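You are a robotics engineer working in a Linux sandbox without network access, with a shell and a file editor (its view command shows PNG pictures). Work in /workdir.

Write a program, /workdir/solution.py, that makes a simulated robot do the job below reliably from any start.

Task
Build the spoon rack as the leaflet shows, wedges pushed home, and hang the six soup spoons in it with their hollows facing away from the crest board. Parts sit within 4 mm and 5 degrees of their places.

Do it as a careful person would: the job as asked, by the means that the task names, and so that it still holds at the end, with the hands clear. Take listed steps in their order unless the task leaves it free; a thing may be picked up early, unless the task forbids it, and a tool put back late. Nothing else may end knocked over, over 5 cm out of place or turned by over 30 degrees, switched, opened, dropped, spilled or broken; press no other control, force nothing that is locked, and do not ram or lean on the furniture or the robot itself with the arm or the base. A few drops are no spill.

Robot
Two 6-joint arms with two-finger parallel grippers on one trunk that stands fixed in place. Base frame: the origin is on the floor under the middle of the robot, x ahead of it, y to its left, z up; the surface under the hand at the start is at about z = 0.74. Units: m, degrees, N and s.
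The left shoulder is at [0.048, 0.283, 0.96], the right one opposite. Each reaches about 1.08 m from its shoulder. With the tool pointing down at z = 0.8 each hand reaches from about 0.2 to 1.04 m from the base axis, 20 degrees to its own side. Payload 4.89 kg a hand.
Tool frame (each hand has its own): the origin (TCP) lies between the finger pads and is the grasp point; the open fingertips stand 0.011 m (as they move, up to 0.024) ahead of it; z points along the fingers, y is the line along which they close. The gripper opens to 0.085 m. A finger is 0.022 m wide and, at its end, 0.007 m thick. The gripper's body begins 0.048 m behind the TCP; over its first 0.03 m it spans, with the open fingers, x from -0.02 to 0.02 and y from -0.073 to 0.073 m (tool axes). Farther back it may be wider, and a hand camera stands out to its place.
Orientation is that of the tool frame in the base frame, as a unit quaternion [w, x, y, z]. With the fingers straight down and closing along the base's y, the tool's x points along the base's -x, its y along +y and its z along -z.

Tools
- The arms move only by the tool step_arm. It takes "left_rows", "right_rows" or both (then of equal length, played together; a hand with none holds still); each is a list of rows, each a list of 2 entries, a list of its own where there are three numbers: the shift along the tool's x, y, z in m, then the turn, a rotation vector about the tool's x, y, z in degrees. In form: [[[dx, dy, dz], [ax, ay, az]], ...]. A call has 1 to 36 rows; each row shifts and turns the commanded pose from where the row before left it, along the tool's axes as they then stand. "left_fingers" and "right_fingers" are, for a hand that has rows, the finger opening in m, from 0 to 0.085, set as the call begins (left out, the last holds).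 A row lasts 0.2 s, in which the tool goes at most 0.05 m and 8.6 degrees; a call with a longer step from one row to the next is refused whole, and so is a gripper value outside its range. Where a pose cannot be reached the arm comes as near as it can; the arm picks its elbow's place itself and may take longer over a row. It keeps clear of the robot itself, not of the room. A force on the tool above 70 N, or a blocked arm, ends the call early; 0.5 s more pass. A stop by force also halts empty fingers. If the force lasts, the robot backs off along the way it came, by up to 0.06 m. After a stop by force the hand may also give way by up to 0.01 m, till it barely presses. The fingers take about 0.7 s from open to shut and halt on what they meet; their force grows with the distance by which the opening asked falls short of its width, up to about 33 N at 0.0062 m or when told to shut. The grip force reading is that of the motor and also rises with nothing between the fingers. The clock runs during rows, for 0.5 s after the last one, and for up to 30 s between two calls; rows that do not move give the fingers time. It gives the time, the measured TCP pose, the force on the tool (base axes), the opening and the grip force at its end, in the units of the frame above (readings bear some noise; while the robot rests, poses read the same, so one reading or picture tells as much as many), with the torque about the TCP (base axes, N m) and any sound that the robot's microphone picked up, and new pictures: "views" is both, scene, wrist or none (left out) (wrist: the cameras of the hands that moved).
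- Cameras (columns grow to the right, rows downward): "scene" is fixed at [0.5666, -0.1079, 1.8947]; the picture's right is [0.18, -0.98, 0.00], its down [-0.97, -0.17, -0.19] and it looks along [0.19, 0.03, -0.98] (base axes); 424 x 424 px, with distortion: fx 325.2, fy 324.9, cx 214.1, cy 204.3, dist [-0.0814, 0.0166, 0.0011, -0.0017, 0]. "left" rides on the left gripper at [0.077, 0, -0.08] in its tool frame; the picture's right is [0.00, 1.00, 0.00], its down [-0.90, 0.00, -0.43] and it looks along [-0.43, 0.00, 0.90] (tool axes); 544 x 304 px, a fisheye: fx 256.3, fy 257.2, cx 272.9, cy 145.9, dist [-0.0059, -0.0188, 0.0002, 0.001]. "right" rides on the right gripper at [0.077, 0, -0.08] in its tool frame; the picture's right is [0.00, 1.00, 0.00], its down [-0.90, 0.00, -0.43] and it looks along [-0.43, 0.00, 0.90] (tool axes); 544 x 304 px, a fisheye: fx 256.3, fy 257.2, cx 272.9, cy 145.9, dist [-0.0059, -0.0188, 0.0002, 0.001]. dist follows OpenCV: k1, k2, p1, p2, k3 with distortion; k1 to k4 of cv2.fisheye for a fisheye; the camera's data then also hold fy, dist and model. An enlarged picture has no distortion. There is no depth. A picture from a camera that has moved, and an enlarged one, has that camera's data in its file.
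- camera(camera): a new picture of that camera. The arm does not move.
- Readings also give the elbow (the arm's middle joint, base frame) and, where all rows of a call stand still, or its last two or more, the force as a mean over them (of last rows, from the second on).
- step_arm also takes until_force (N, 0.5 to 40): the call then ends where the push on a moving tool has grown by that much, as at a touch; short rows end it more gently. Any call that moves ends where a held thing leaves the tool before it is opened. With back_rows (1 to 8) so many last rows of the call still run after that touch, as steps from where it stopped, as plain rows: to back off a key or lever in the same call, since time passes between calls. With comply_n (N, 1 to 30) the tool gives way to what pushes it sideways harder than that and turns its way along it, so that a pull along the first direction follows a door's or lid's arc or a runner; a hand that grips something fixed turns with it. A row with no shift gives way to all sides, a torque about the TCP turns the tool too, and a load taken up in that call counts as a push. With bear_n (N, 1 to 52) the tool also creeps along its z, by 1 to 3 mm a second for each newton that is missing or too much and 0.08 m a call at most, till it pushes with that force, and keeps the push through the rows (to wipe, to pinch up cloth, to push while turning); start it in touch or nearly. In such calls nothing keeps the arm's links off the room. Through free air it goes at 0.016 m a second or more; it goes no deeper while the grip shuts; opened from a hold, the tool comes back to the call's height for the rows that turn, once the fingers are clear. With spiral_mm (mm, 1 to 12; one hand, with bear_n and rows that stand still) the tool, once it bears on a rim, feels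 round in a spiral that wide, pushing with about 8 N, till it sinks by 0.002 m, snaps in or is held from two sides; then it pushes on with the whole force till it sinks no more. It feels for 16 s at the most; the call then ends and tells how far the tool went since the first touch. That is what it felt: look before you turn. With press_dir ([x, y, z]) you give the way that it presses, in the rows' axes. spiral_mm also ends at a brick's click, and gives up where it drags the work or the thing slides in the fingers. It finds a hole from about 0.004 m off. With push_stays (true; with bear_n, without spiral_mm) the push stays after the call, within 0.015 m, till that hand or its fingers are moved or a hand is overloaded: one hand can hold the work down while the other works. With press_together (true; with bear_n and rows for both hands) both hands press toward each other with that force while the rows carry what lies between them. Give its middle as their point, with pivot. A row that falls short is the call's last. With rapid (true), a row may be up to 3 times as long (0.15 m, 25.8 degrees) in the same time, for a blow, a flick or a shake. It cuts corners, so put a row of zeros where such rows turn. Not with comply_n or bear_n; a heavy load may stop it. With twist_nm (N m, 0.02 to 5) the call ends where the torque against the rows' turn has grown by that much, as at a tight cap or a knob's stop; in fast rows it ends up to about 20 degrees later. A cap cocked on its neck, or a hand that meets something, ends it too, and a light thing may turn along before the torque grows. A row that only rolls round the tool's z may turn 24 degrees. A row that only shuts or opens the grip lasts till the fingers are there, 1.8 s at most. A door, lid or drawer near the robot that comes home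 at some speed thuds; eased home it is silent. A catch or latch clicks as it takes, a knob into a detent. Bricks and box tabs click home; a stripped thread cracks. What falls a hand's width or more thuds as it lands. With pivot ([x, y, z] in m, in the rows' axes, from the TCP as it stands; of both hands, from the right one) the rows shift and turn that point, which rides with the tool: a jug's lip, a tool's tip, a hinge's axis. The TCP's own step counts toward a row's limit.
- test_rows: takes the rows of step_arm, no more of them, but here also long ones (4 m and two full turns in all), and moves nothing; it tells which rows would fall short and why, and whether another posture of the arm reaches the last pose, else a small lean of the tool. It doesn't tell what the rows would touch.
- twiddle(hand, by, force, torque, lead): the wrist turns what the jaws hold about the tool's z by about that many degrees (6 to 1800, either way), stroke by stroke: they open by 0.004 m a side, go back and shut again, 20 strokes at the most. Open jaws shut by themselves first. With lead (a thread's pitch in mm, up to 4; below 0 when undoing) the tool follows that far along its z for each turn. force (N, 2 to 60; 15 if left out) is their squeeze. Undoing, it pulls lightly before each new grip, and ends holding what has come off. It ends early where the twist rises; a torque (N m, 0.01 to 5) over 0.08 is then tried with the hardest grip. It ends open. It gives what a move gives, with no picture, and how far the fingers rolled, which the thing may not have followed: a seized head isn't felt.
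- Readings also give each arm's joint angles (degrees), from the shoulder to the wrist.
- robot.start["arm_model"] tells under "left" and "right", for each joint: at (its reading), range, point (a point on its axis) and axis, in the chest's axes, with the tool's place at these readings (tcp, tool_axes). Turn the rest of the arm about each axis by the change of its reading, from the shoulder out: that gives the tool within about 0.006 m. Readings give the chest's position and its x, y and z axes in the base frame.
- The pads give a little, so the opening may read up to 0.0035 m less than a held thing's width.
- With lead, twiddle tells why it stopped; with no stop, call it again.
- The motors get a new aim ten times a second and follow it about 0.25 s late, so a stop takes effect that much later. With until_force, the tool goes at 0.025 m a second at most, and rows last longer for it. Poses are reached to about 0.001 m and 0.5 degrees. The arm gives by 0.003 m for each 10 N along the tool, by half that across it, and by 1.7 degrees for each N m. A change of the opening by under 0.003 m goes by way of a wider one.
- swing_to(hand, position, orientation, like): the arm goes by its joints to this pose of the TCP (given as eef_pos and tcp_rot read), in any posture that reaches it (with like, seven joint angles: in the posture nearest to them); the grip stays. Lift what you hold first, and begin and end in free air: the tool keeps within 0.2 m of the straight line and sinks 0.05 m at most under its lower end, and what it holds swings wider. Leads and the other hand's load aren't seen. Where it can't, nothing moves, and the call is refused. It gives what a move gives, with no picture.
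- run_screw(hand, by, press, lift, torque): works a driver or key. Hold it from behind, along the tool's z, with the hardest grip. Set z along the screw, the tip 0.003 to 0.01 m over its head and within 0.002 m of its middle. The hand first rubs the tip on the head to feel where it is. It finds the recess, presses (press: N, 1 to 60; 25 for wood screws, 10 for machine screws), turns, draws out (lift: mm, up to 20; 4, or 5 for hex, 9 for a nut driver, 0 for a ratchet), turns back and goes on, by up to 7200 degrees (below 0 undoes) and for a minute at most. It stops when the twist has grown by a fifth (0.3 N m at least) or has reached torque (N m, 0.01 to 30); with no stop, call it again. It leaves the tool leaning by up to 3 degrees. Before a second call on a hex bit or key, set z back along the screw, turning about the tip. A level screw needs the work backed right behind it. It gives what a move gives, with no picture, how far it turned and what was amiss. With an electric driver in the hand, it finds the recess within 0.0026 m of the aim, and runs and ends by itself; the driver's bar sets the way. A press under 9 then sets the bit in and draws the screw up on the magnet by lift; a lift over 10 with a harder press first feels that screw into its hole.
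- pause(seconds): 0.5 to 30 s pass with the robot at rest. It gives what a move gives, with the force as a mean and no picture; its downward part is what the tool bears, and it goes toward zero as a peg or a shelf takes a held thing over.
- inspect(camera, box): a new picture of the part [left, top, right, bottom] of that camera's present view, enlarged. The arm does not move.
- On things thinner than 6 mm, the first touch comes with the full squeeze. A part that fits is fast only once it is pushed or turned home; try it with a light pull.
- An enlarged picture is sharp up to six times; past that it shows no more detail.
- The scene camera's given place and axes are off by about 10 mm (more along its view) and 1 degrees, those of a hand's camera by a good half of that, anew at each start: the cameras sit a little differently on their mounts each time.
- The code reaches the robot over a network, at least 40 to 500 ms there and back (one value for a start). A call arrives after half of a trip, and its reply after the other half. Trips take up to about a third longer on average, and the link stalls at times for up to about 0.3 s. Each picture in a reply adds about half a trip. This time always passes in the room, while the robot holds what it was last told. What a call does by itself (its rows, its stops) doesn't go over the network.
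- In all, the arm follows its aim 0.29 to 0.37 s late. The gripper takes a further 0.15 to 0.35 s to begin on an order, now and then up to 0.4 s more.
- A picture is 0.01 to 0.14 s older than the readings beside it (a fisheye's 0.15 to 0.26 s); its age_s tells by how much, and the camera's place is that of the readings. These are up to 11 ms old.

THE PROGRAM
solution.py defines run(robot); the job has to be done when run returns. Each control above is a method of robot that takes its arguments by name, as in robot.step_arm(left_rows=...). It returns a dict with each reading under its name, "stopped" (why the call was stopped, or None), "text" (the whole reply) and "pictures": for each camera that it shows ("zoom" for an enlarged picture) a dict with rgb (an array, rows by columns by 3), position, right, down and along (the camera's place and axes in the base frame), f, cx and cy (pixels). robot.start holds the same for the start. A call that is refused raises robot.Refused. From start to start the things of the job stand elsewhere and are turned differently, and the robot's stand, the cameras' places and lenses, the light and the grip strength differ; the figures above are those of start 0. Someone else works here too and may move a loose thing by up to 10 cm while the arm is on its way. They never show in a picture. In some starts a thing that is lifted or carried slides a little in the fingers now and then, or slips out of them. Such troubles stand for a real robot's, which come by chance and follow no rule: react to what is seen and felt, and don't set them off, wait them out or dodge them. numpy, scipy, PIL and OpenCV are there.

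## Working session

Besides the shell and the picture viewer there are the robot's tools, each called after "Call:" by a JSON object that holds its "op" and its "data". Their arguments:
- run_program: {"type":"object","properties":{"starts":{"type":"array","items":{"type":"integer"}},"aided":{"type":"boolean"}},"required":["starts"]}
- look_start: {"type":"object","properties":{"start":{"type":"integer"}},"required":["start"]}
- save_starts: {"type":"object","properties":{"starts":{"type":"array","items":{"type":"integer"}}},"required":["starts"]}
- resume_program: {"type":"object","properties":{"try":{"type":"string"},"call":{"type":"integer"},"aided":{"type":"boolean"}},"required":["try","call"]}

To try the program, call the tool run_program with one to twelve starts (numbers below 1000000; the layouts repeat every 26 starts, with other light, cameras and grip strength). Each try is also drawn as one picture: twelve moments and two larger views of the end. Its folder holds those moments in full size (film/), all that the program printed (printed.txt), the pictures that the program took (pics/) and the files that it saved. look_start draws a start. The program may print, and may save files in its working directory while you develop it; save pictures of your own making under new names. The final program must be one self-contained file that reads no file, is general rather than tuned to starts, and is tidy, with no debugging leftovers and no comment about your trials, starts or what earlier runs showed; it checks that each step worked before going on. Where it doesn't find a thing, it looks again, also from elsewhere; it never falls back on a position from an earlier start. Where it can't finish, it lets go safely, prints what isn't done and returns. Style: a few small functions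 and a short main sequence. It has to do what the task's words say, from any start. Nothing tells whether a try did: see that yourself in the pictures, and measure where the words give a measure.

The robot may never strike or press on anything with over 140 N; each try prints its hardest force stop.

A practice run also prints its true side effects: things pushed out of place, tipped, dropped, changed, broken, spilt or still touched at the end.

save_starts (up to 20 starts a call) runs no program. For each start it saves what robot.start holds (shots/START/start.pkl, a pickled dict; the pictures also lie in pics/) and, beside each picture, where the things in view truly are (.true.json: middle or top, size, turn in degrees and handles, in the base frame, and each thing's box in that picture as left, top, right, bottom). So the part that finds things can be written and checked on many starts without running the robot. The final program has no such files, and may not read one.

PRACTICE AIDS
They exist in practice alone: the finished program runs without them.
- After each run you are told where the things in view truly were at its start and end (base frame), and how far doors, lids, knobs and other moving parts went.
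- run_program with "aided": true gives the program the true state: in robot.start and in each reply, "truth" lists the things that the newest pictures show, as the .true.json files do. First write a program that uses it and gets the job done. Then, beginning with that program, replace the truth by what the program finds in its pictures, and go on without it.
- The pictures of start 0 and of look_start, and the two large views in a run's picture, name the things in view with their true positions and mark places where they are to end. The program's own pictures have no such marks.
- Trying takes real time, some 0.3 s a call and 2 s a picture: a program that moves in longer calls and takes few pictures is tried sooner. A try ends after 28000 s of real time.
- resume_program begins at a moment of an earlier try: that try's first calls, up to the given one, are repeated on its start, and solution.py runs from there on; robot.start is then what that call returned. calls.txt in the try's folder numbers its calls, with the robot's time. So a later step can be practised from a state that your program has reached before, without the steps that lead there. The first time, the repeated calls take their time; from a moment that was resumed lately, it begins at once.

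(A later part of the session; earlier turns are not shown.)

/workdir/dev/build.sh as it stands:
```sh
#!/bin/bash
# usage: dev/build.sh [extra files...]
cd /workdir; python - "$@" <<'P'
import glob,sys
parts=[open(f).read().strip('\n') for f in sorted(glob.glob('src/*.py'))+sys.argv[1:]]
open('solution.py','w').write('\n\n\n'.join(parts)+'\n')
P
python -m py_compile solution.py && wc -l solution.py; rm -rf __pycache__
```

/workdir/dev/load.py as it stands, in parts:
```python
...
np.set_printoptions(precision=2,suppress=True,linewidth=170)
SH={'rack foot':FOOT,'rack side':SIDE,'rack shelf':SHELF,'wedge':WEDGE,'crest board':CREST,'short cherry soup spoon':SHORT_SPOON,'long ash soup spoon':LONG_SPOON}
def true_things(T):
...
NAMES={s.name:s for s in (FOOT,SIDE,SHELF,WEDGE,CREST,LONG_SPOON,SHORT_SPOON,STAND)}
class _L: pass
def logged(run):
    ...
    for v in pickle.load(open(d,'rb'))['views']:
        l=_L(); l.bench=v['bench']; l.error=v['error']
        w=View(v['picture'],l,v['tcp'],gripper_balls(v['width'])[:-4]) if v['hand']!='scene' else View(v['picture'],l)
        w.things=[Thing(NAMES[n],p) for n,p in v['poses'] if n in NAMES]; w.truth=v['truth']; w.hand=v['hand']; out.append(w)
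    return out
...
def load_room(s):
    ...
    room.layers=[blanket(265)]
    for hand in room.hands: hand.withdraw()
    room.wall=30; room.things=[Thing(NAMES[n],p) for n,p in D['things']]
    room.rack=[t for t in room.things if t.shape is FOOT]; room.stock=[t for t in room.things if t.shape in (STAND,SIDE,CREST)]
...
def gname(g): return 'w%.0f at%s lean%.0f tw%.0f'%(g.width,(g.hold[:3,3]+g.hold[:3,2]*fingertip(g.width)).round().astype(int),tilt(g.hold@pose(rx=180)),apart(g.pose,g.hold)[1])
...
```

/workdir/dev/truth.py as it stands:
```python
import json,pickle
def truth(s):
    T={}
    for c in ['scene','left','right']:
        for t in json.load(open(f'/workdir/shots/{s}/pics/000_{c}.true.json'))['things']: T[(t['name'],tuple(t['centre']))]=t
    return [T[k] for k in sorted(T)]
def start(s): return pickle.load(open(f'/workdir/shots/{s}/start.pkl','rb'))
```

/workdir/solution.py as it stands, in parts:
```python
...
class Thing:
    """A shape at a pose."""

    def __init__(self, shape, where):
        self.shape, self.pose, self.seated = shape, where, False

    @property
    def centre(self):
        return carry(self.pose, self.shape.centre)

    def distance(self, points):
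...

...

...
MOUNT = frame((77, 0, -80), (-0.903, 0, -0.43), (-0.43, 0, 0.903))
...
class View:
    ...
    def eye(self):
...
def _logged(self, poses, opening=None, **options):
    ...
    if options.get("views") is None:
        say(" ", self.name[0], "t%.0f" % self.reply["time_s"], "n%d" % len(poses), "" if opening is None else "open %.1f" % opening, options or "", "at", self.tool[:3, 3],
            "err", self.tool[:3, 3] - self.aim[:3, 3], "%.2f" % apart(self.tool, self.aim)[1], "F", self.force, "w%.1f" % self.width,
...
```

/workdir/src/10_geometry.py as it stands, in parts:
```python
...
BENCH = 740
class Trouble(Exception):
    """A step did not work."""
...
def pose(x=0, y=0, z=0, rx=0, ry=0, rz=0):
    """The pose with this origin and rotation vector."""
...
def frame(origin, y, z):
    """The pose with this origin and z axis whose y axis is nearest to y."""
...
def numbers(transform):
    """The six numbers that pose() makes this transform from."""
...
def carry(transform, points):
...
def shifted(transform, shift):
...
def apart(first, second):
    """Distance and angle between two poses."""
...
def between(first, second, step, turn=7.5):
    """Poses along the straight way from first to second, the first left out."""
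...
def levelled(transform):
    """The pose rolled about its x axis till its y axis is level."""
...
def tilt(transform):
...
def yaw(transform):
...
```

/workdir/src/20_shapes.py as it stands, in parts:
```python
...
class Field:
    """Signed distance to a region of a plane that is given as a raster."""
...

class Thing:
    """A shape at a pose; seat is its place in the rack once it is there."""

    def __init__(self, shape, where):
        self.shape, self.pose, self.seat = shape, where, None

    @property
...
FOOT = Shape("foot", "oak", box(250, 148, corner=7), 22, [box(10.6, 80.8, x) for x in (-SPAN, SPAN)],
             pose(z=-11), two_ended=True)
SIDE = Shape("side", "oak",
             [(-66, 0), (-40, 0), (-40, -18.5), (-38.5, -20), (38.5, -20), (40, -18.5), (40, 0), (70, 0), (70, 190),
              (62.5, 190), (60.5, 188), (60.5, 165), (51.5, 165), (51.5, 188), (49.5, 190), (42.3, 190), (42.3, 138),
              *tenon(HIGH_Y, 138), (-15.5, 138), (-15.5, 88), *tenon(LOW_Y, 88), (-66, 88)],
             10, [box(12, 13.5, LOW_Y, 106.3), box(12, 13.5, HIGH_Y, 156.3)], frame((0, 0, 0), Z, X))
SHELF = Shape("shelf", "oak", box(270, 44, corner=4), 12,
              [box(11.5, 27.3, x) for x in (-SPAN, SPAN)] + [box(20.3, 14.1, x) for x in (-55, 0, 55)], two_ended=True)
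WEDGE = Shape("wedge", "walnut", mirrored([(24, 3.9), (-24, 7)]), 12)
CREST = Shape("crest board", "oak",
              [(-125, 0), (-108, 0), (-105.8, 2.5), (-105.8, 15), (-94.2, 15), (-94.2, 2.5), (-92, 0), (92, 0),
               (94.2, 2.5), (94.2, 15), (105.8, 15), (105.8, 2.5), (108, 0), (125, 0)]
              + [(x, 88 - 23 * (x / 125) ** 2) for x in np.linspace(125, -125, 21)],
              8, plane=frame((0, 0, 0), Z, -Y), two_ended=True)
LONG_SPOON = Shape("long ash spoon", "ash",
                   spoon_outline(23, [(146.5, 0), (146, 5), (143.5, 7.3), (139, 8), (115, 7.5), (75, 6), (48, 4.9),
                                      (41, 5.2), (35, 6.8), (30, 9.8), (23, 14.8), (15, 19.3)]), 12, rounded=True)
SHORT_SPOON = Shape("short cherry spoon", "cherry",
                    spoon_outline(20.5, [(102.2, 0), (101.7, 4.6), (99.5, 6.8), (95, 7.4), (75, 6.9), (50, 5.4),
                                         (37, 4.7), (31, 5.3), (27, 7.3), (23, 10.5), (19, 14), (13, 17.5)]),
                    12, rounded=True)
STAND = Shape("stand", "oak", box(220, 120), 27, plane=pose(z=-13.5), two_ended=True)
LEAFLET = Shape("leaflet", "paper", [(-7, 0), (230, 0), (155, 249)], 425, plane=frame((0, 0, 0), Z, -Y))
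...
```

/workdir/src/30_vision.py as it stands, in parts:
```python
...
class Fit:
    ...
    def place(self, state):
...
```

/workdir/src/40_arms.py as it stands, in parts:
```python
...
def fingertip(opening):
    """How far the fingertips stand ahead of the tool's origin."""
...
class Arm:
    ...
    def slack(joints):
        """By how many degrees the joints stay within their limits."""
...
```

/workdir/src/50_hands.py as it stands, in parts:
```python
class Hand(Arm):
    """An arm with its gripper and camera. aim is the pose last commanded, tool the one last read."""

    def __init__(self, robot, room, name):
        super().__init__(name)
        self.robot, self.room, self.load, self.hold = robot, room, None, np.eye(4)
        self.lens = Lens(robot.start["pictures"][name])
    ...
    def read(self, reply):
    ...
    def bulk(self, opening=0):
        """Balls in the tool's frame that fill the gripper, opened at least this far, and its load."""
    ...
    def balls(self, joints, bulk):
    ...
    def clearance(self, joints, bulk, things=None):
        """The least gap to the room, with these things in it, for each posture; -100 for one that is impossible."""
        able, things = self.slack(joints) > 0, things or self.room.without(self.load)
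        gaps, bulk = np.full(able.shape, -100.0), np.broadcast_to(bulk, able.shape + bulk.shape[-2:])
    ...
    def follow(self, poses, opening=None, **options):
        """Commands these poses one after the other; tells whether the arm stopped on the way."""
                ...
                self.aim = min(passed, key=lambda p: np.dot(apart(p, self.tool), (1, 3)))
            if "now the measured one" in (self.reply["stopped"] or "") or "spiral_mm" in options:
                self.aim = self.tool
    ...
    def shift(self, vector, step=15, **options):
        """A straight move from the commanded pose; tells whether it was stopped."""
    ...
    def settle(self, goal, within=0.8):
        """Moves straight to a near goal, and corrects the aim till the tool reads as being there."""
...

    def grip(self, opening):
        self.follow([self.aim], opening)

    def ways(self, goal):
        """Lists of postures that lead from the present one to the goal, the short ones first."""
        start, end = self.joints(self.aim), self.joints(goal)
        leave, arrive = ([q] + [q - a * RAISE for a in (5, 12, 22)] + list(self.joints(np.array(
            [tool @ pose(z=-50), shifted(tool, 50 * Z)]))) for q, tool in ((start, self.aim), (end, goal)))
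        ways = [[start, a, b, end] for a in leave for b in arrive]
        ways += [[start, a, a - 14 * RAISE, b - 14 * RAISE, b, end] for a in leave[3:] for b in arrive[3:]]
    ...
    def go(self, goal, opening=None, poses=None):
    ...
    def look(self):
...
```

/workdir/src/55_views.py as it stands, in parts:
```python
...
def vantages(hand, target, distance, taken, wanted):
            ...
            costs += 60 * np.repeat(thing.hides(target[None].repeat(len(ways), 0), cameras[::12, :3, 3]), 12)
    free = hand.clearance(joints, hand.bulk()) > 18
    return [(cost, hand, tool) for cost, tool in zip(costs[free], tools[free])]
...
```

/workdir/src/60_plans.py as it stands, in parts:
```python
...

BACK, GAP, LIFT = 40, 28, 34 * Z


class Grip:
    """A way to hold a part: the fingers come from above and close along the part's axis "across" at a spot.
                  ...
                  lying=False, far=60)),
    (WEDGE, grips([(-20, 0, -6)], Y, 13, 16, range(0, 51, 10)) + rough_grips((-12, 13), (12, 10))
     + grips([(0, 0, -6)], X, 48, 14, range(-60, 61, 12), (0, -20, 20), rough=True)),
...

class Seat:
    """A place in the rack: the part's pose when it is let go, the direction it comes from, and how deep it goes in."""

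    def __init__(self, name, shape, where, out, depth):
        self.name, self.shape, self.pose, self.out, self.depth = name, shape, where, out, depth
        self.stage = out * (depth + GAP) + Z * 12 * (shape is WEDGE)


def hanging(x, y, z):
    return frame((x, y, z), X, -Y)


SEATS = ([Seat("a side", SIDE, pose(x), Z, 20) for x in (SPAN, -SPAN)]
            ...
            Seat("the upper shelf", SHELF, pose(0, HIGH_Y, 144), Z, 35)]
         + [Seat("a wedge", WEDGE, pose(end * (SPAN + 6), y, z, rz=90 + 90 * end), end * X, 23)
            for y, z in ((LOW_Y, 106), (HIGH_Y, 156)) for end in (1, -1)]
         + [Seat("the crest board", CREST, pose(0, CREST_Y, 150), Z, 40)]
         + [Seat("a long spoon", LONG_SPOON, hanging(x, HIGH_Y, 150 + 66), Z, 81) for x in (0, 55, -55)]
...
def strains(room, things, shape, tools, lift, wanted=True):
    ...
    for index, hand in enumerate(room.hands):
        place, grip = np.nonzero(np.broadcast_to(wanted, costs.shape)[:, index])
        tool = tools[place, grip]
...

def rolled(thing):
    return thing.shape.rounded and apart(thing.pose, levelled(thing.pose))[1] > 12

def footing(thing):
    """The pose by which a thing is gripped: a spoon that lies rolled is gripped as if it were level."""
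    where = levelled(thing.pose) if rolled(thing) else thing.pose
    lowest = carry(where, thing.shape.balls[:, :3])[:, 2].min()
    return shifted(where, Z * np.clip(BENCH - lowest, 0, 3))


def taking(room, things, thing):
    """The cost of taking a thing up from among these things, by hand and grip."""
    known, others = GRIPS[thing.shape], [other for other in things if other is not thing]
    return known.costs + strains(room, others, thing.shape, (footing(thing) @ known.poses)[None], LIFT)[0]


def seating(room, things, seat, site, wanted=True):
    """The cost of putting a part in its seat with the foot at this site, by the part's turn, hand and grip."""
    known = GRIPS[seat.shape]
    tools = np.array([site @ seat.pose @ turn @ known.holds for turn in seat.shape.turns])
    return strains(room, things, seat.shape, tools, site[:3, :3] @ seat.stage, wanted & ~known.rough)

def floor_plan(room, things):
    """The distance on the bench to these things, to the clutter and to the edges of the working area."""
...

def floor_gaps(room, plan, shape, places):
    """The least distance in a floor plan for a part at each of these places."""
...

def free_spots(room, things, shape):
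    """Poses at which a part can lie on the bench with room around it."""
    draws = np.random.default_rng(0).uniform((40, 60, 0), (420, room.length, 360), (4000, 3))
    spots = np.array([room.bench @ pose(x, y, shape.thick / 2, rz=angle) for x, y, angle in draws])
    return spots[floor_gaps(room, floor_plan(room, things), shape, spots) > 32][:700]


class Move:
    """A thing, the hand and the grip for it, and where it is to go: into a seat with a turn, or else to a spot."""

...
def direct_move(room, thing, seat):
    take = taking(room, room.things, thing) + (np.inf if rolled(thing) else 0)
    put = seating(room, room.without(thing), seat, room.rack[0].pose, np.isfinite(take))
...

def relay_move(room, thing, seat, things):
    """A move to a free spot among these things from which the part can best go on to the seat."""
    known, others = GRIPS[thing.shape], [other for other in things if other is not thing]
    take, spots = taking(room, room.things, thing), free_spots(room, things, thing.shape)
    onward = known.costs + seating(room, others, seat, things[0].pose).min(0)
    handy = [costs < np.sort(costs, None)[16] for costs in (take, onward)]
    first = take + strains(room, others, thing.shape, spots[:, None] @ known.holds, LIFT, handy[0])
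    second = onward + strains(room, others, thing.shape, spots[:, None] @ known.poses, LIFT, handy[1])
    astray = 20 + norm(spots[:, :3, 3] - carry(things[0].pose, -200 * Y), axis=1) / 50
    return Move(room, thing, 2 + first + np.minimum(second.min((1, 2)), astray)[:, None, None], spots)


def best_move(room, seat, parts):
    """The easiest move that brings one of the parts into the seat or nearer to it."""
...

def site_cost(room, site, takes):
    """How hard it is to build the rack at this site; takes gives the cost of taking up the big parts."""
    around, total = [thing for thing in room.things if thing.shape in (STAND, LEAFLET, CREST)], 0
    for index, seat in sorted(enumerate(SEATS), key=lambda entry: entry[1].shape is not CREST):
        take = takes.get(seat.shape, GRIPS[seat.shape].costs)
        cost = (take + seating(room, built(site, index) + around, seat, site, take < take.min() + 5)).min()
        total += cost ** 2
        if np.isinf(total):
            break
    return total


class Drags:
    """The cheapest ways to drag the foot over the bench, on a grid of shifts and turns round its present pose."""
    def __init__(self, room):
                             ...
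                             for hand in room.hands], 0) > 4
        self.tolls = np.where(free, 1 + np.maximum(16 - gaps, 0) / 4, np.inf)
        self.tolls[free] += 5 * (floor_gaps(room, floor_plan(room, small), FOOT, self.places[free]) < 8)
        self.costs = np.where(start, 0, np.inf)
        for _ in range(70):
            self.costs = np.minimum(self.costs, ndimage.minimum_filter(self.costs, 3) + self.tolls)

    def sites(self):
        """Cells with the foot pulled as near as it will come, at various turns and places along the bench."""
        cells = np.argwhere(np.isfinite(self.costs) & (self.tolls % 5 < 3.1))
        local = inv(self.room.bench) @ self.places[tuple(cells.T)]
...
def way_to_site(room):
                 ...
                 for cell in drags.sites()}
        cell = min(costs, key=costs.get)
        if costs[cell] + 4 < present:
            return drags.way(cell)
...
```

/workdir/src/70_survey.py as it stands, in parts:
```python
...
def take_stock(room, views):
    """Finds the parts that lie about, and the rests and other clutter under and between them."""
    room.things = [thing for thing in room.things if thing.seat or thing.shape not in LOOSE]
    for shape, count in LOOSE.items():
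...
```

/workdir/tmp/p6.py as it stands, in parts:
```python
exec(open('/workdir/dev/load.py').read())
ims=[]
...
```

View /workdir/tmp/c.png

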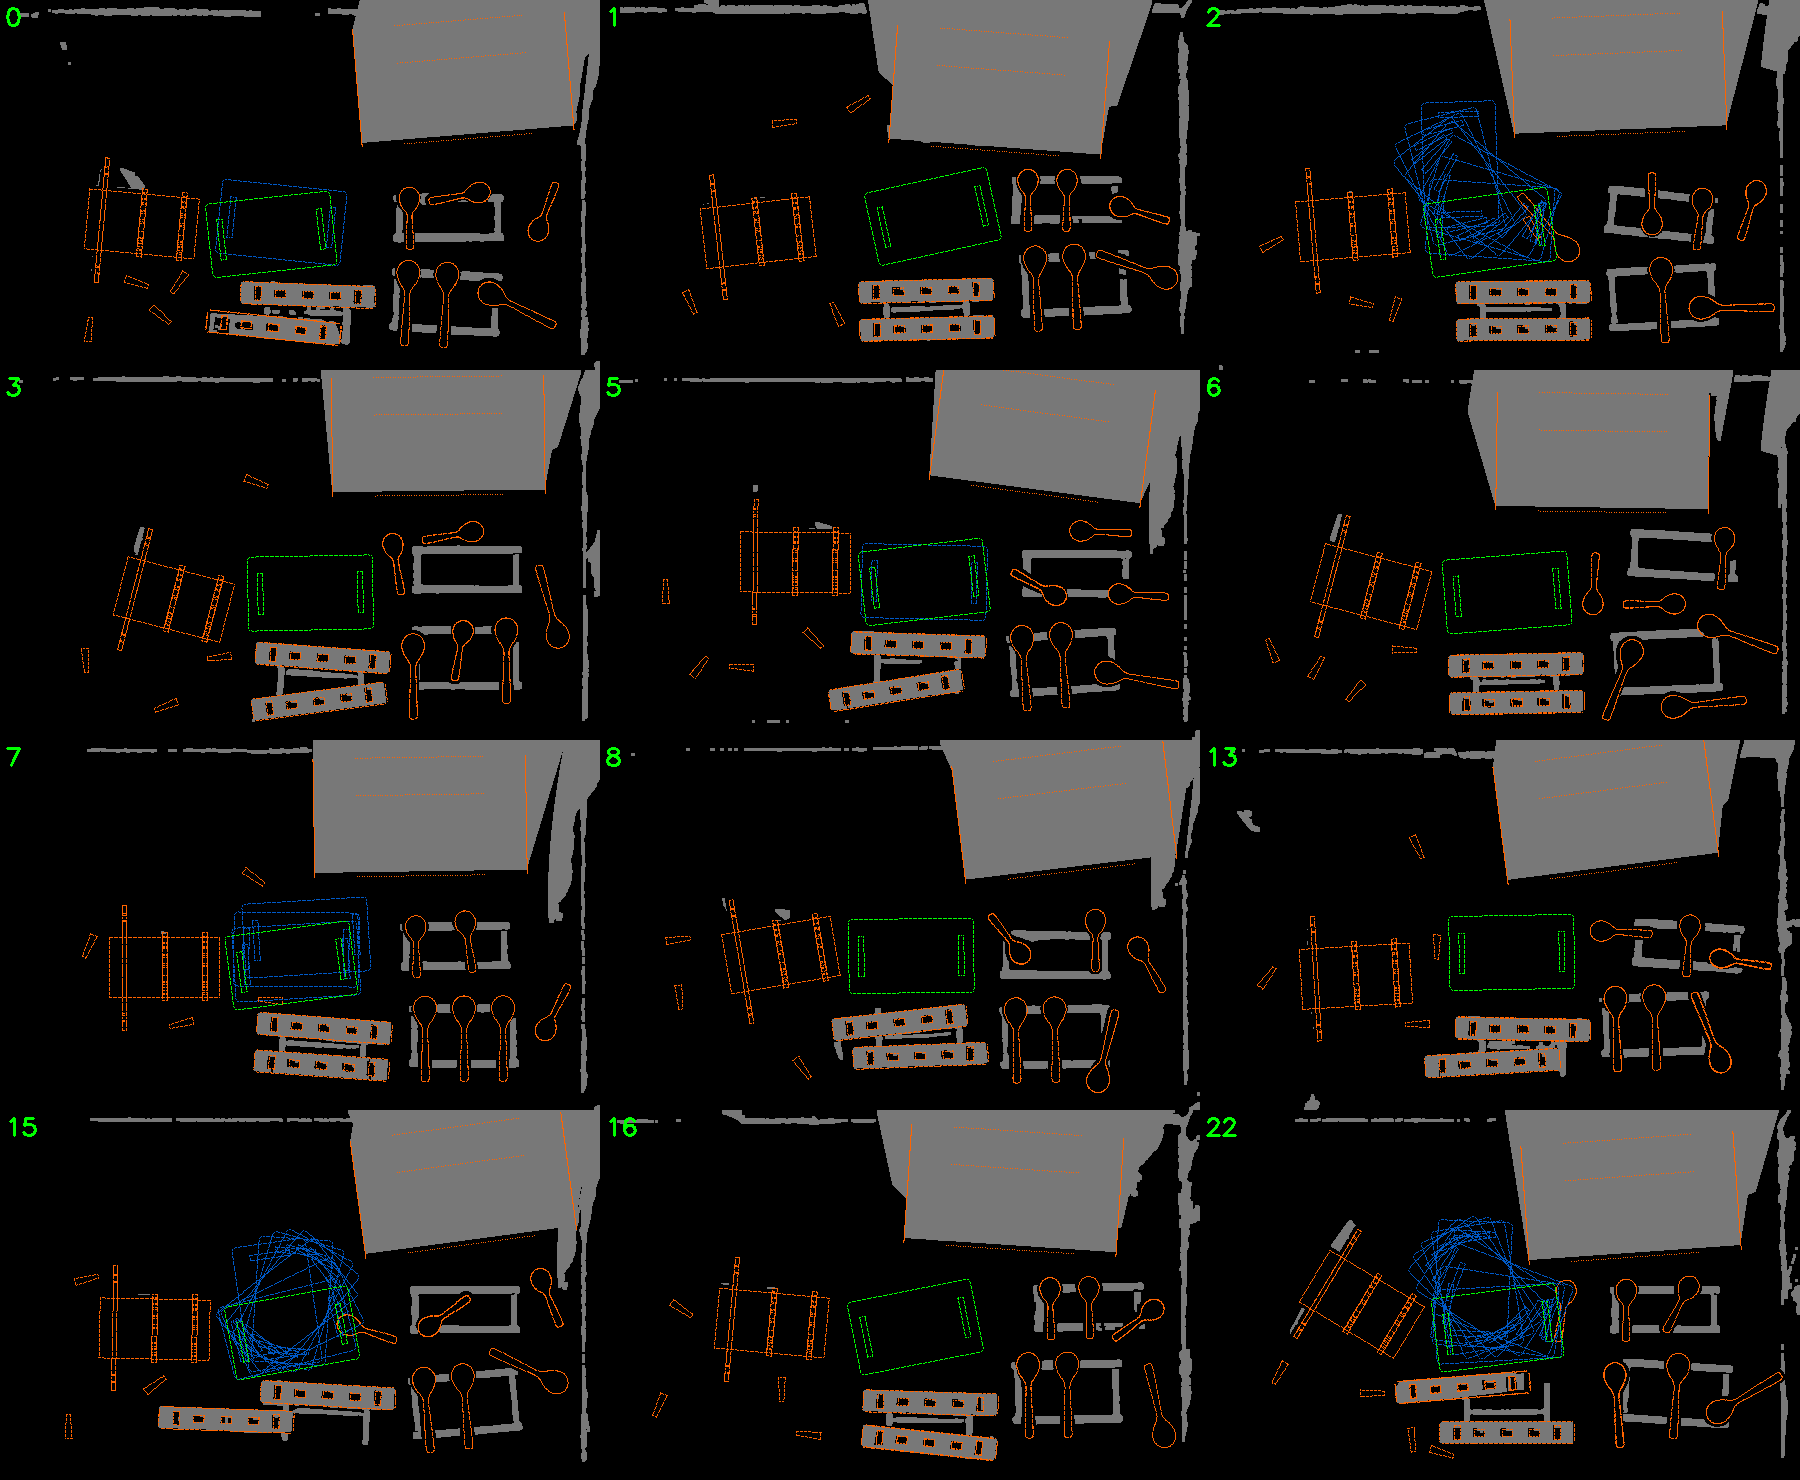

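```bash
cd /workdir; export OMP_NUM_THREADS=1 OPENBLAS_NUM_THREADS=1
python - <<'E'
p='src/50_hands.py'; s=open(p).read()
s=s.replace("able, things = self.slack(joints) > 0, things","able, things = self.slack(joints) > -4, things")
s=s.replace("self.robot, self.room, self.load, self.hold = robot, room, None, np.eye(4)","self.robot, self.room, self.load, self.grasp, self.hold = robot, room, None, None, None")
s=s.replace('''"""An arm with its gripper and camera. aim is the pose last commanded, tool the one last read."""''','''"""An arm with its gripper and camera. aim is the pose last commanded, tool the one last read.

    load is the thing it holds, grasp the grip used for it, and hold the load's pose in the tool's frame.
    """''')
s=s.replace('''            if "now the measured one" in (self.reply["stopped"] or "") or "spiral_mm" in options:''','''            if "now the measured one" in (self.reply["stopped"] or ""):''')
s=s.replace('''    def grip(self, opening):
        self.follow([self.aim], opening)
''','''    def grip(self, opening):
        self.follow([self.aim], opening)

    def release(self, opening):
        """Lets go and draws back along the fingers."""
        self.load = None
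        self.grip(opening)
        self.shift(-BACK * self.aim[:3, 2], 10)
''')
s=s.replace('class Hand(Arm):','BACK = 40\n\n\nclass Hand(Arm):')
open(p,'w').write(s)
p='src/55_views.py'; s=open(p).read()
s=s.replace("free = hand.clearance(joints, hand.bulk()) > 18","free = (hand.clearance(joints, hand.bulk()) > 18) & (hand.slack(joints) > 5)")
open(p,'w').write(s)
p='src/20_shapes.py'; s=open(p).read()
s=s.replace('''    """A shape at a pose; seat is its place in the rack once it is there."""

    def __init__(self, shape, where):
        self.shape, self.pose, self.seat = shape, where, None
''','''    """A shape at a pose.

    seat is its place in the rack once it is there, lift the shift that frees it from where it is, and awry tells that
    it has to be laid down and gripped anew before it can go in the rack.
    """

    def __init__(self, shape, where):
        self.shape, self.pose, self.seat, self.lift, self.awry = shape, where, None, LIFT, False
''').replace("class Thing:","LIFT = 34 * Z\n\n\nclass Thing:")
open(p,'w').write(s)
p='src/60_plans.py'; s=open(p).read()
s=s.replace("BACK, GAP, LIFT = 40, 28, 34 * Z\n\n\n","").replace("depth + GAP","depth + 28")
s=s.replace("grips([(-20, 0, -6)], Y, 13, 16, range(0, 51, 10))","grips([(-20, 0, -5)], Y, 13, 16, range(0, 51, 10))")
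s=s.replace("np.nonzero(np.broadcast_to(wanted, costs.shape)[:, index])","np.nonzero(np.broadcast_to(wanted, costs.shape)[:, index] & hand.lens.calibrated)")
old=s[s.index("def rolled("):s.index("def seating(")]
s=s.replace(old,'''def footing(thing):
    """The pose by which a thing is gripped: a spoon that lies awry is gripped as if it were level."""
    where = levelled(thing.pose) if thing.awry else thing.pose
    lowest = carry(where, thing.shape.balls[:, :3])[:, 2].min()
    return shifted(where, Z * np.clip(BENCH - lowest, 0, 3))


def taking(room, things, thing):
    """The cost of taking a thing up from among these things, by hand and grip."""
    known, others = GRIPS[thing.shape], [other for other in things if other is not thing]
    held = np.array([[hand.load is thing and grip is hand.grasp for grip in known.each] for hand in room.hands])
    if held.any():
        return np.where(held, 0, np.inf)
    return known.costs + strains(room, others, thing.shape, (footing(thing) @ known.poses)[None], thing.lift)[0]


''')
s=s.replace("(np.inf if rolled(thing) else 0)","(np.inf if thing.awry else 0)")
s=s.replace("handy = [costs < np.sort(costs, None)[16] for costs in (take, onward)]","handy = [np.isfinite(costs) & (costs <= np.sort(costs, None)[15]) for costs in (take, onward)]")
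old=s[s.index("def site_cost("):s.index("class Drags")]
s=s.replace(old,'''def site_cost(room, site, takes):
    """How hard it is to build the rack at this site; takes gives the cost of taking up the sides and the crest."""
    around, total = [thing for thing in room.things if thing.shape in (STAND, LEAFLET, CREST)], 0
    for index, seat in sorted(enumerate(SEATS), key=lambda entry: entry[1].shape is not CREST):
        take = takes.get(seat.shape, GRIPS[seat.shape].costs)
        total += (take + seating(room, built(site, index) + around, seat, site, take < take.min() + 5)).min() ** 2
        if np.isinf(total):
            return total
    shelves = [thing for thing in room.things if thing.shape is SHELF]
    return total + sum(min(taking(room, built(site, 2) + around, shelf).min(), 10) ** 2 for shelf in shelves)


''')
s=s.replace('''        self.tolls = np.where(free, 1 + np.maximum(16 - gaps, 0) / 4, np.inf)
        self.tolls[free] += 5 * (floor_gaps(room, floor_plan(room, small), FOOT, self.places[free]) < 8)
        self.costs = np.where(start, 0, np.inf)
        for _ in range(70):
            self.costs = np.minimum(self.costs, ndimage.minimum_filter(self.costs, 3) + self.tolls)
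''','''        tolls = np.where(free, 1 + np.maximum(16 - gaps, 0) / 4, np.inf)
        tolls[free] += 5 * (floor_gaps(room, floor_plan(room, small), FOOT, self.places[free]) < 8)
        self.costs, self.roomy = np.where(start, 0, np.inf), gaps > 9
        for _ in range(70):
            self.costs = np.minimum(self.costs, ndimage.minimum_filter(self.costs, 3) + tolls)
''').replace("(self.tolls % 5 < 3.1)","self.roomy")
s=s.replace('''        cell = min(costs, key=costs.get)
        if costs[cell] + 4 < present:''','''        cell = min(costs, key=costs.get, default=None)
        if cell and costs[cell] + 4 < present:''')
open(p,'w').write(s)
p='dev/load.py'; s=open(p).read()
s=s.replace("    for hand in room.hands: hand.withdraw()\n","    for hand in room.hands: hand.withdraw(); hand.lens.calibrated=not(s in(1,16) and hand.name=='right')\n")
open(p,'w').write(s)
E
cat > src/80_tasks.py <<'E'
# ---------------------------------------------------------------- handling a part

def ready(room):
    return [hand for hand in room.hands if hand.lens.calibrated]


def locate(room, thing, hand):
    """Looks at a thing from two sides and corrects its pose; returns the views."""
    views, known = [], thing.pose
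    for _ in range(2):
        views.append(look_at([hand], thing.centre, 130 + thing.shape.radius, views))
    if thing in room.stock or thing in room.rack:
        group = room.stock if thing in room.stock else room.rack
        fit = Fit(group, views, LEVEL, room.things)
        if thing is not room.rack[0]:
            Fit([thing], views, (0.5, 0.5, 0.3, 0.3, 0.3, 0.3), room.things)
    else:
        fit = best_fit(room, [thing], views, variants(thing), GUESSES[thing.shape][1])
    if fit.support < 0.5:
        thing.pose = known
        raise Trouble(f"the {thing.shape.name} is not where it was")
    thing.awry = thing.shape.rounded and apart(thing.pose, levelled(thing.pose))[1] > 12
    return views


def grasp(room, move, views):
    """Shuts the fingers on a thing, after a last look from close by."""
    hand, thing, grip = move.hand, move.thing, move.grip
    hand.go(footing(thing) @ grip.pose @ pose(z=-BACK), grip.opening)
    view = hand.look()
    last = Fit([Thing(thing.shape, thing.pose)], [view], (1, 1, 1, 0.7, 0.7, 0.7), room.without(thing))
    if last.seen > 10 and last.support < 0.3:
        raise Trouble(f"the {thing.shape.name} has been moved")
    if thing not in room.stock:
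        Fit([thing], views + [view], (1, 1, 0.01, 0.01, 0.01, 0.5) if thing in room.rack else [1.5] * 6, room.things)
    goal = footing(thing) @ grip.pose
    hand.settle(goal @ pose(z=-14), 0.5 if thing.shape is FOOT else 1.2)
    if not hand.shift(goal[:3, 2] * 14, 3, until_force=5):
        hand.settle(goal, 1.3)
    miss = numbers(inv(goal) @ hand.tool)
    if miss[2] > -3.5:
        hand.grip(0)
    if miss[2] <= -3.5 or not -5 < hand.width - grip.width < (9 if grip.rough else 4):
        hand.release(grip.opening)
        raise Trouble(f"the fingers did not get hold of the {thing.shape.name}")
    hand.load, hand.grasp, hand.hold = thing, grip, inv(grip.hold @ pose(miss[0], 0, miss[2], ry=miss[4]))


def take(room, plan, move):
    """Takes a thing up as planned; plan gives the move anew once the thing has been looked at."""
    if move.hand.load is not move.thing:
        views = locate(room, move.thing, move.hand)
        move = plan(move.thing)
        grasp(room, move, views)
        room.stock = [thing for thing in room.stock if thing is not move.thing]
        move.hand.shift(move.thing.lift, 6)
        move.thing.lift, move.thing.awry = LIFT, move.thing.awry or move.grip.rough
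    return move


def put_down(move):
    """Lays the load on the bench at the move's spot."""
    hand, thing = move.hand, move.thing
    goal = move.target @ inv(hand.hold)
    hand.go(shifted(goal, LIFT))
    hand.shift(-12 * Z)
    hand.shift(Z * (goal[2, 3] - hand.tool[2, 3] - 2), 2, until_force=3)
    hand.release(move.grip.width + 22)
    thing.pose, thing.awry = move.target, False


def check_hold(room, hand, view):
    """Corrects the load's pose in the hand from a view of it."""
    thing = hand.load
    fit = Fit([thing], [view], (2, 0.4, 2, 1.5, 2.5, 1.5), room.things, hand.tool)
    if thing.shape in LOOSE and fit.support > 0.5:
        hand.hold = inv(hand.tool) @ thing.pose
    thing.pose = hand.tool @ hand.hold


def check_rack(room, views, spread):
    """Corrects the rack's pose from views of it."""
    fit = Fit(room.rack, views, np.array(LEVEL) * spread / LEVEL[0], room.things)
    if fit.seen > 30 and fit.support < 0.35:
        fit.place(np.zeros(6))
        raise Trouble("the rack is not where it was")


def insert(room, move):
    """Brings the load into its seat, feeling for the opening if it does not go in at once, and lets go."""
    hand, thing, seat = move.hand, move.thing, move.seat

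    def goal(shift):
        return room.rack[0].pose @ pose(*shift) @ seat.pose @ move.target @ inv(hand.hold)

    hand.go(goal(seat.stage))
    view = hand.look()
    check_hold(room, hand, view)
    check_rack(room, [view], 1.5)
    out, across = room.rack[0].pose[:3, :3] @ seat.out, (inv(room.rack[0].pose) @ goal(0 * Z))[:3, 1]
    for slide, side in PECKS:
        offset = seat.out * (seat.depth + 5) + np.cross(across, seat.out) * slide * (seat.shape is not WEDGE) + across * side
        hand.settle(goal(offset + 3 * Z * (seat.shape is WEDGE)))
        if seat.shape is WEDGE:
            hand.shift(-6 * Z, 0.5, until_force=1.5)
        hand.shift(-out * (seat.depth + 5 + seat.beyond), 2, until_force=seat.force)
        if (hand.tool - goal(0 * Z))[:3, 3] @ out < 8:
            break
    else:
        hand.settle(goal(seat.stage), 3)
        thing.awry = seat.shape in LOOSE
        raise Trouble(f"{seat.name} did not go in")
    hand.release(move.grip.width + 10)
    thing.pose, thing.seat = room.rack[0].pose @ seat.pose @ move.target, seat
    room.rack.append(thing)


PECKS = [(0, 0), (2, 0), (-2, 0), (0, 1.5), (0, -1.5), (4, 0), (-4, 0), (6, 0), (-6, 0)]


def verify(room, move):
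    hand, thing = move.hand, move.thing
    views = [hand.look()]
    views.append(look_at([hand], thing.centre, 230, views))
    check_rack(room, views, 2)
    Fit([Thing(thing.shape, thing.pose)], views, (3, 3, 12, 3, 3, 3) if thing.shape.rounded else (2, 2, 2, 1, 1, 1), room.without(thing), room.rack[0].pose @ pose(*move.seat.pose[:3, 3]))


def fill(room, seat):
    """Brings a part into a seat, by way of free spots on the bench if need be."""
    for _ in range(4):
        parts = [hand.load for hand in room.hands if hand.load]
        parts = parts or [thing for thing in room.things if thing.shape is seat.shape and not thing.seat]
        if not parts:
            raise Trouble(f"{seat.name} was not found")
        move = take(room, lambda thing: best_move(room, seat, [thing]), best_move(room, seat, parts))
        if move.seat:
            insert(room, move)
            return verify(room, move)
        put_down(move)
    raise Trouble(f"{seat.name} could not be brought within reach")


def move_aside(room, thing, things):
    """Lays a small part down at a spot that is free among these things."""
    seat = next(seat for seat in SEATS if seat.shape is thing.shape)

    def plan(_):
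        move = relay_move(room, thing, seat, things)
        if np.isinf(move.cost):
            raise Trouble(f"the {thing.shape.name} cannot be moved aside")
        return move

    put_down(take(room, plan, plan(thing)))


def drag(room, way):
    """Drags the foot along as much of the way as one grip on the strip beside a slot allows."""
    foot, known = room.rack[0], GRIPS[FOOT]
    costs = np.maximum.accumulate(strains(room, room.without(foot), FOOT, way[:, None] @ known.poses, LIFT)) + known.costs
    count = np.isfinite(costs).any((1, 2)).sum()
    if count < 2:
        raise Trouble("the foot cannot be dragged")
    move = Move(room, foot, costs[count - 1:count], way[count - 1:])
    grasp(room, move, locate(room, foot, move.hand))
    tools = [move.hand.aim, *way[1:count] @ inv(move.hand.hold) @ inv(move.hand.tool) @ move.hand.aim]
    move.hand.follow([tool for a, b in zip(tools, tools[1:]) for tool in between(a, b, 7, 2.5)])
    move.hand.release(move.grip.opening)
    locate(room, foot, move.hand)


def place_foot(room):
    """Gets the foot to where all seats can be reached, with no small part in its way or shut in by the rack."""
    for _ in range(4):
        way = way_to_site(room)
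        things = built(facing(room, way[-1])) + [Thing(FOOT, where) for where in way] + room.without(room.rack[0])
        swept = floor_plan(room, things[len(SEATS) + 1:][:len(way)], False)
        for thing in small_things(room):
            blocking = len(way) > 1 and floor_gaps(room, swept, thing.shape, thing.pose) < 8
            shut_in = taking(room, things, thing).min() > 3 + taking(room, room.things, thing).min()
            if blocking or shut_in:
                move_aside(room, thing, things)
        if len(way) == 1:
            break
        drag(room, way)
    room.rack[0].pose = facing(room, room.rack[0].pose)


def review(room):
    """Looks the whole bench over again and finds the rack, the stand and the loose parts anew."""
    views = overview(room)
    for group in (room.rack, room.stock):
        starts = [group[0].pose]
        if Fit(group, nearest(views, group[0], 4), LEVEL, room.things).support < 0.5:
            room.things = room.without(*group)
            starts += [where @ turn for _, where in guesses(room, group[0].shape, views)[:3] for turn in FOOT.turns]
            room.things += group
            best_fit(room, group, nearest(views, group[0], 4), starts, LEVEL)
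    take_stock(room, views)


def persist(room, step, *arguments):
    """Does a step; after trouble, looks the bench over and tries again."""
    for attempt in range(5):
        try:
            if attempt:
                review(room)
            return step(room, *arguments)
        except Trouble as trouble:
            print("trouble:", trouble)
    raise Trouble("giving up")
E
cat > src/90_main.py <<'E'
def run(robot):
    room = explore(robot)
    persist(room, place_foot)
    for index, seat in enumerate(SEATS):
        if seat.shape is WEDGE and SEATS[index - 1].shape is not WEDGE:
            review(room)
        persist(room, fill, seat)
    for hand in room.hands:
        hand.go(hand.rest)
E
python - <<'E'
p='/workdir/src/60_plans.py'; s=open(p).read()
old=s[s.index("def floor_plan("):s.index("def floor_gaps(")]
s=s.replace(old,'''def floor_plan(room, things, clutter=True):
    """The distance on the bench to these things, and to the clutter and the edges of the working area."""
    taken = room.layers[-1][0].values < 0
    taken[:-CORNER[1] // CELL] = taken[:, :-CORNER[0] // CELL] = taken[-1] = taken[:, -1] = True
    taken = np.uint8(taken & clutter)
    for thing in things:
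        outline = (carry(inv(room.bench) @ thing.pose, thing.shape.balls[:, :3])[:, :2] - CORNER) / CELL
        cv2.fillConvexPoly(taken, cv2.convexHull(np.int32(np.rint(outline))), 1)
    return Field(taken > 0, CORNER, CELL)


''')
s=s.replace("floor_plan(room, small), FOOT","floor_plan(room, small, False), FOOT")
old=s[s.index("class Seat:"):s.index("def hanging")]
s=s.replace(old,'''class Seat:
    """A place in the rack: the part's pose when it is let go, the direction it comes from, and how deep it goes in.

    The part is pushed till it meets this force, and aimed that much beyond its pose.
    """

    def __init__(self, name, shape, where, out, depth, force=10, beyond=5):
        self.name, self.shape, self.pose, self.out, self.depth = name, shape, where, out, depth
        self.force, self.beyond, self.stage = force, beyond, out * (depth + 28) + Z * 12 * (shape is WEDGE)


''')
s=s.replace("end * X, 23)","end * X, 23, 3, 0)").replace("Z, 81)","Z, 81, 3, 0)").replace("Z, 46)","Z, 46, 3, 0)")
open(p,'w').write(s)
p='/workdir/src/70_survey.py'; s=open(p).read()
s=s.replace("room.things = [thing for thing in room.things if thing.seat or thing.shape not in LOOSE]","held = [hand.load for hand in room.hands]\n    room.things = [thing for thing in room.things if thing.seat or thing in held or thing.shape not in LOOSE]")
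open(p,'w').write(s)
E
cat > tmp/d1.py <<'E'
# dry run of the whole plan with perfect perception on a kinematic fake robot
exec(open('/workdir/dev/load.py').read())
class Fit:
    def __init__(s,*a,**k): s.support=1; s.seen=100
def best_fit(*a): return Fit()
def review(room): pass
Hand.view=lambda self,p: type('V',(),dict(eye=carry(self.tool,MOUNT[:3,3]),tool=self.tool))
_grasp=grasp
def grasp(room,move,views):
    g=move.hand.grip; move.hand.grip=lambda o: g(o or move.grip.width)
    print('   %s %s %s %.1f %s'%(move.thing.shape.name[:7],move.hand.name[0],gname(move.grip),move.cost,'seat' if move.seat else 'to %s'%numbers(move.target)[[0,1,5]].round()),flush=True) if VERB else OUT.append('%s%s%.0f%s'%(move.thing.shape.name[:2],move.hand.name[0].upper(),move.cost,'' if move.seat else '>'))
    _grasp(room,move,views); del move.hand.grip
def persist(room,step,*a):
    try: step(room,*a)
    except Trouble as e:
        OUT.append('[%s]'%e)
        for h in room.hands: h.load=None
        if a:
            for t in room.things:
                if t.shape is a[0].shape and not t.seat: t.pose=room.rack[0].pose@a[0].pose; t.seat=a[0]; break
VERB=sys.argv[1]=='v'
for s in map(int,sys.argv[2:]):
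    room=load_room(s); OUT=[]; t0=time.time(); explore=lambda r: room
    run(None); print(s,'sim%.0f cpu%.0f'%(room.hands[0].robot.state['time_s'],time.time()-t0),' '.join(OUT),flush=True)
E
(python tmp/d1.py q 0 1 2 3 5 6 > tmp/o1.txt 2>&1 &) ; python tmp/d1.py q 7 8 13 15 16 22 > tmp/o2.txt 2>&1; sleep 15; cat tmp/o1.txt tmp/o2.txt
```

```text
Still running in the background as job /tmp/bash_jobs.1000/4486e8097af2 (pid 3826).
```

```bash
cd /workdir; cat tmp/o1.txt tmp/o2.txt
```

```text
0 sim935 cpu109 foR0> siL0 siL0 shL0 shL0 weL3> weR1 weL2 weL3> weR1 weL3> weL0 crL1 loR0 loR0 loR1 shR3> shL0 shR5> shL0 shR5> shL0
1 sim709 cpu57 siL0 siL0 shL0 shL0 weL1 weL1 weL0 weL2 crL0 loL0 loL2 loL2> loL0 shL0 shL1 shL2
2 sim1252 cpu202 [the long ash spoon cannot be moved aside] [no grip brings a side to its place] siR1 shR0 shR1 weL28> weR23> weR25> weR27> [a wedge could not be brought within reach] weR1 weR23> weR24> weR24> weR24> [a wedge could not be brought within reach] weR5> weR0 crL1 loR29> loL32> loL29> loL32> [a long spoon could not be brought within reach] loR29> loR23> loR29> loR23> [a long spoon could not be brought within reach] loR29> loR23> loR29> loR23> [a long spoon could not be brought within reach] shR23> shR25> shR23> shR24> [a short spoon could not be brought within reach] shR22> shR24> shR22> shR24> [a short spoon could not be brought within reach] shR9> shR5
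3 sim822 cpu62 shR3> siL0 siL0 shL0 shR0 weR1 weL1 weR0 [no grip brings a wedge to its place] crL1 loR0 loR1 loR39> loL3> loL0 shR0 shL0 shR5> shL0
5 sim802 cpu67 siL0 siL0 shR0 shR0 weR1 weL1 weL2> weR0 weL0 crL3 loR0 loR0 loR1 shR2> shL0 shR0 shR5> shL0
7 sim940 cpu132 weL4> foR0> siL1 siL0 shR0 shL0 weR1 weL3> weL1 weL7> weR4 [no grip brings a wedge to its place] crL2 loR0 loR1 loR2 shR2> shL0 shR2> shL0 shR5> shL0
8 sim774 cpu71 siL0 siL0 shR0 shL3 weL3> weR1 weL2 weL2> weR0 [a wedge was not found] crR2 loR0 loR1 loR2 shR0 shR0 shR5> shL0
13 sim896 cpu127 weR4> siR0 siR0 shR0 shR0 weR1 weR3> weR1 weR3> weR0 weR4> weR0 crR0 loR0 loR0 loR3> loR0 shR0 shR3> shR1 shR3> shR0
15 sim948 cpu120 [the short cherry spoon cannot be moved aside] [no grip brings a side to its place] siL0 shL0 shL0 weL26> weR22> weR24> weL26> [a wedge could not be brought within reach] weR2 weL26> weR22> weR24> weR22> [a wedge could not be brought within reach] [a wedge was not found] crL0 loR3 loL33> loL30> loL33> loL30> [a long spoon could not be brought within reach] loR35> loL30> loL3> loR0 shR3> shR1 [no grip brings a short spoon to its place] [no grip brings a short spoon to its place]
16 sim755 cpu57 siL0 siL0 shL0 shL0 weL1 weL1 weL0 weL1 crL0 loL0 loL1 loL3> loL0 shL0 shL1 shL3> shL1
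22 sim835 cpu59 shR3> foR0> siL1 siL0 shR0 shL1 weR2 weL1 weR0 weL0 crL2 loR0 loR1 loR3> loL0 shR0 shL0 shR2
```

```bash
cd /workdir; df -h . | tail -1; du -sh runs; tail -1 tmp/o1.txt
cat > dev/debug.py <<'E'
import pickle, time as _time, traceback
np.set_printoptions(precision=1, suppress=True, linewidth=220)
LOG = open("log.txt", "w")
VIEWS, STATE = [], dict(room=None, calls=0, truth={})
def say(*a): LOG.write(" ".join(str(x) for x in a) + "\n"); LOG.flush()
SH = {"rack foot": FOOT, "rack side": SIDE, "rack shelf": SHELF, "wedge": WEDGE, "crest board": CREST, "short cherry soup spoon": SHORT_SPOON, "long ash soup spoon": LONG_SPOON}
def gname(g): return 'w%.0f at%s lean%.0f tw%.0f cam%s' % (g.width, (g.hold[:3, 3] + g.hold[:3, 2] * fingertip(g.width)).round().astype(int), tilt(g.hold @ pose(rx=180)), apart(g.pose, g.hold)[1], g.hold[:2, 0].round())
_step = Hand.follow
def _logged(self, poses, opening=None, **options):
    STATE["room"] = self.room; STATE["calls"] += (len(poses) + 35) // 36
    try: return _step(self, poses, opening, **options)
    finally:
        if options.get("views") is None:
            say("    ", self.name[0], "#%d t%.0f" % (STATE["calls"], self.reply["time_s"]), "n%d" % len(poses), "" if opening is None else "open %.1f" % opening, options or "", "at", self.tool[:3, 3],
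                "err", self.tool[:3, 3] - self.aim[:3, 3], "%.1f" % apart(self.tool, self.aim)[1], "F", self.force, "w%.1f" % self.width,
                (self.reply["stopped"] or "")[:70], self.reply.get("sound") or "")
Hand.follow = _logged
_view = Hand.view
def _viewed(self, picture):
    view = _view(self, picture)
    view.truth = self.reply.get("truth"); view.index = len(VIEWS); view.hand = self.name; view.width = self.width
    view.poses = [(t.shape.name, t.pose.copy()) for t in self.room.things]; view.load = self.load and self.room.things.index(self.load)
    VIEWS.append(view)
    return view
Hand.view = _viewed
def true_of(thing, views):
    found = [t for v in views[-1:] for t in (getattr(v, "truth", None) or []) if SH.get(t["name"]) is thing.shape]
    if not found: return ""
    t = min(found, key=lambda t: norm(np.array(t["centre"]) * 1000 - thing.centre))
    turn = (t["yaw"] - yaw(thing.pose) + 90) % 180 - 90
    return "TRUE-belief %s yaw %.1f tilt %.0f/%.0f" % (np.array(t["centre"]) * 1000 - thing.centre, turn, t["tilt"], tilt(thing.pose))
_fit = Fit.__init__
def _fitted(self, things, views, *a, **k):
    _fit(self, things, views, *a, **k)
    if STATE.get("verbose"):
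        say("   fit", things[0].shape.name + "+" * (len(things) > 1), [getattr(v, "index", -1) for v in views], "sup %.2f seen %.0f" % (self.support, self.seen), self.state, true_of(things[0], views))
        for v in views[-1:]: v.fitted = getattr(v, "fitted", []) + [(t.shape.name, t.pose.copy()) for t in things]
Fit.__init__ = _fitted
def _wrap(name, describe=lambda *a: "", verbose=None):
    inner = globals()[name]
    def outer(*a, **k):
        say("==" if name in ("fill", "place_foot", "review") else " -", name, describe(*a), "#%d cpu%.0f" % (STATE["calls"], _time.process_time()))
        before = STATE.get("verbose")
        if verbose is not None: STATE["verbose"] = verbose
        try: return inner(*a, **k)
        except Trouble as e:
            if name in ("fill", "place_foot", "review"): say("!! TROUBLE", e)
            raise
        finally: STATE["verbose"] = before
    globals()[name] = outer
_wrap("fill", lambda room, seat: "%d %s" % (SEATS.index(seat), seat.name), True)
_wrap("place_foot", verbose=True); _wrap("review", verbose=False)
_wrap("locate", lambda room, thing, hand: "%s %s" % (thing.shape.name, thing.centre))
_wrap("grasp", lambda room, m, v: "%s %s %s cost %.1f %s" % (m.thing.shape.name, m.hand.name, gname(m.grip), m.cost, "to seat" if m.seat else "to %s" % numbers(m.target)[[0, 1, 5]]))
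for _n in ("insert", "put_down", "verify", "drag"): _wrap(_n)
def rack_truth(reply):
    T = reply.get("truth") or []
    foot = [t for t in T if t["name"] == "rack foot"]
    if not foot: return
    room = STATE["room"]; site = min((pose(*np.array(foot[0]["centre"]) * 1000 + 11 * Z, rz=foot[0]["yaw"] + a) for a in (0, 180)), key=lambda p: apart(p, room.rack[0].pose)[1])
    say("  TRUE rack:", " ".join("%s%s y%.0f t%.0f" % (t["name"].split()[-1][:2], carry(inv(site), np.array(t["centre"]) * 1000), (t["yaw"] - yaw(site) + 180) % 360 - 180, t["tilt"]) for t in T if t["centre"][2] > 0.8 and abs(carry(inv(site), np.array(t["centre"]) * 1000)[0]) < 150))
_verify = verify
def verify(room, move):
    try: return _verify(room, move)
    finally: rack_truth(move.hand.reply)
def dump():
    room = STATE["room"]
    def packed(p): return dict(p, rgb=cv2.imencode(".png", p["rgb"])[1])
    pickle.dump(dict(bench=room.bench, length=room.length, views=[dict(picture=packed(v.picture), tcp=v.tool[:3, 3], hand=v.hand, width=v.width, bench=v.lens.bench, error=v.lens.error, truth=v.truth, poses=v.poses, load=v.load, fitted=getattr(v, "fitted", [])) for v in VIEWS]), open("log.pkl", "wb"))
_explore = explore
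def explore(robot):
    room = _explore(robot)
    pickle.dump(dict(bench=room.bench, length=room.length, clutter=room.layers[1][0].values < 0, things=[(t.shape.name, t.pose) for t in room.things], ready=[h.lens.calibrated for h in room.hands]), open("room.pkl", "wb"))
    say("explored", [(t.shape.name[:2]) for t in room.things], [(h.lens.calibrated, h.lens.error) for h in room.hands])
    return room
_run = run
def run(robot):
    try: _run(robot)
    except Exception as e:
        say("!! ENDED", traceback.format_exc()); print("ENDED", repr(e)[:200])
    finally: dump(); say("end cpu%.0f" % _time.process_time())
E
python - <<'E'
p='/workdir/dev/load.py'; s=open(p).read()
s=s.replace("""        l=_L(); l.bench=v['bench']; l.error=v['error']
""","""        l=_L(); l.bench=v['bench']; l.error=v['error']
        if v['picture']['rgb'].ndim<3: v['picture']['rgb']=cv2.imdecode(v['picture']['rgb'],1)
""").replace("w.hand=v['hand']; out.append(w)","w.hand=v['hand']; w.fitted=[Thing(NAMES[n],p) for n,p in v.get('fitted',[])]; w.load=v.get('load'); w.index=len(out); out.append(w)")
open(p,'w').write(s)
p='/workdir/src/60_plans.py'; s=open(p).read()
old=s[s.index("def free_spots("):s.index("class Move:")]
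s=s.replace(old,'''def free_spots(room, things, shape):
    """Poses at which a part can lie on the bench, and a cost for each that has little room around it."""
    draws = np.random.default_rng(0).uniform((30, 60, 0), (420, room.length, 360), (6000, 3))
    spots = np.array([room.bench @ pose(x, y, shape.thick / 2, rz=angle) for x, y, angle in draws])
    gaps = floor_gaps(room, floor_plan(room, things), shape, spots)
    return spots[gaps > 18][:700], np.maximum(36 - gaps[gaps > 18][:700], 0) / 8


''')
old=s[s.index("def relay_move("):s.index("def best_move(")]
s=s.replace(old,'''def relay_move(room, thing, seat, things):
    """A move to a free spot among these things from which the part can best go on to the seat."""
    known, others = GRIPS[thing.shape], [other for other in things if other is not thing]
    take, (spots, cramped) = taking(room, room.things, thing), free_spots(room, things, thing.shape)
    onward = known.costs + seating(room, others, seat, things[0].pose).min(0)
    handy = [np.isfinite(costs) & (costs <= np.sort(costs)[:, 11:12]) for costs in (take, onward)]
    first = take + strains(room, others, thing.shape, spots[:, None] @ known.holds, LIFT, handy[0])
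    second = onward + strains(room, others, thing.shape, spots[:, None] @ known.poses, LIFT, handy[1])
    astray = 20 + norm(spots[:, :3, 3] - carry(things[0].pose, -200 * Y), axis=1) / 50
    return Move(room, thing, first + (2 + cramped + np.minimum(second.min((1, 2)), astray))[:, None, None], spots)


''')
open(p,'w').write(s)
E
dev/build.sh dev/debug.py
export OMP_NUM_THREADS=1 OPENBLAS_NUM_THREADS=1; (python tmp/d1.py q 2 15 3 > tmp/o1.txt 2>&1 &)
```

```text
/dev/vda        252G  2.1G   80G   3% /
608M	runs
5 sim802 cpu67 siL0 siL0 shR0 shR0 weR1 weL1 weL2> weR0 weL0 crL3 loR0 loR0 loR1 shR2> shL0 shR0 shR5> shL0
1529 solution.py
```

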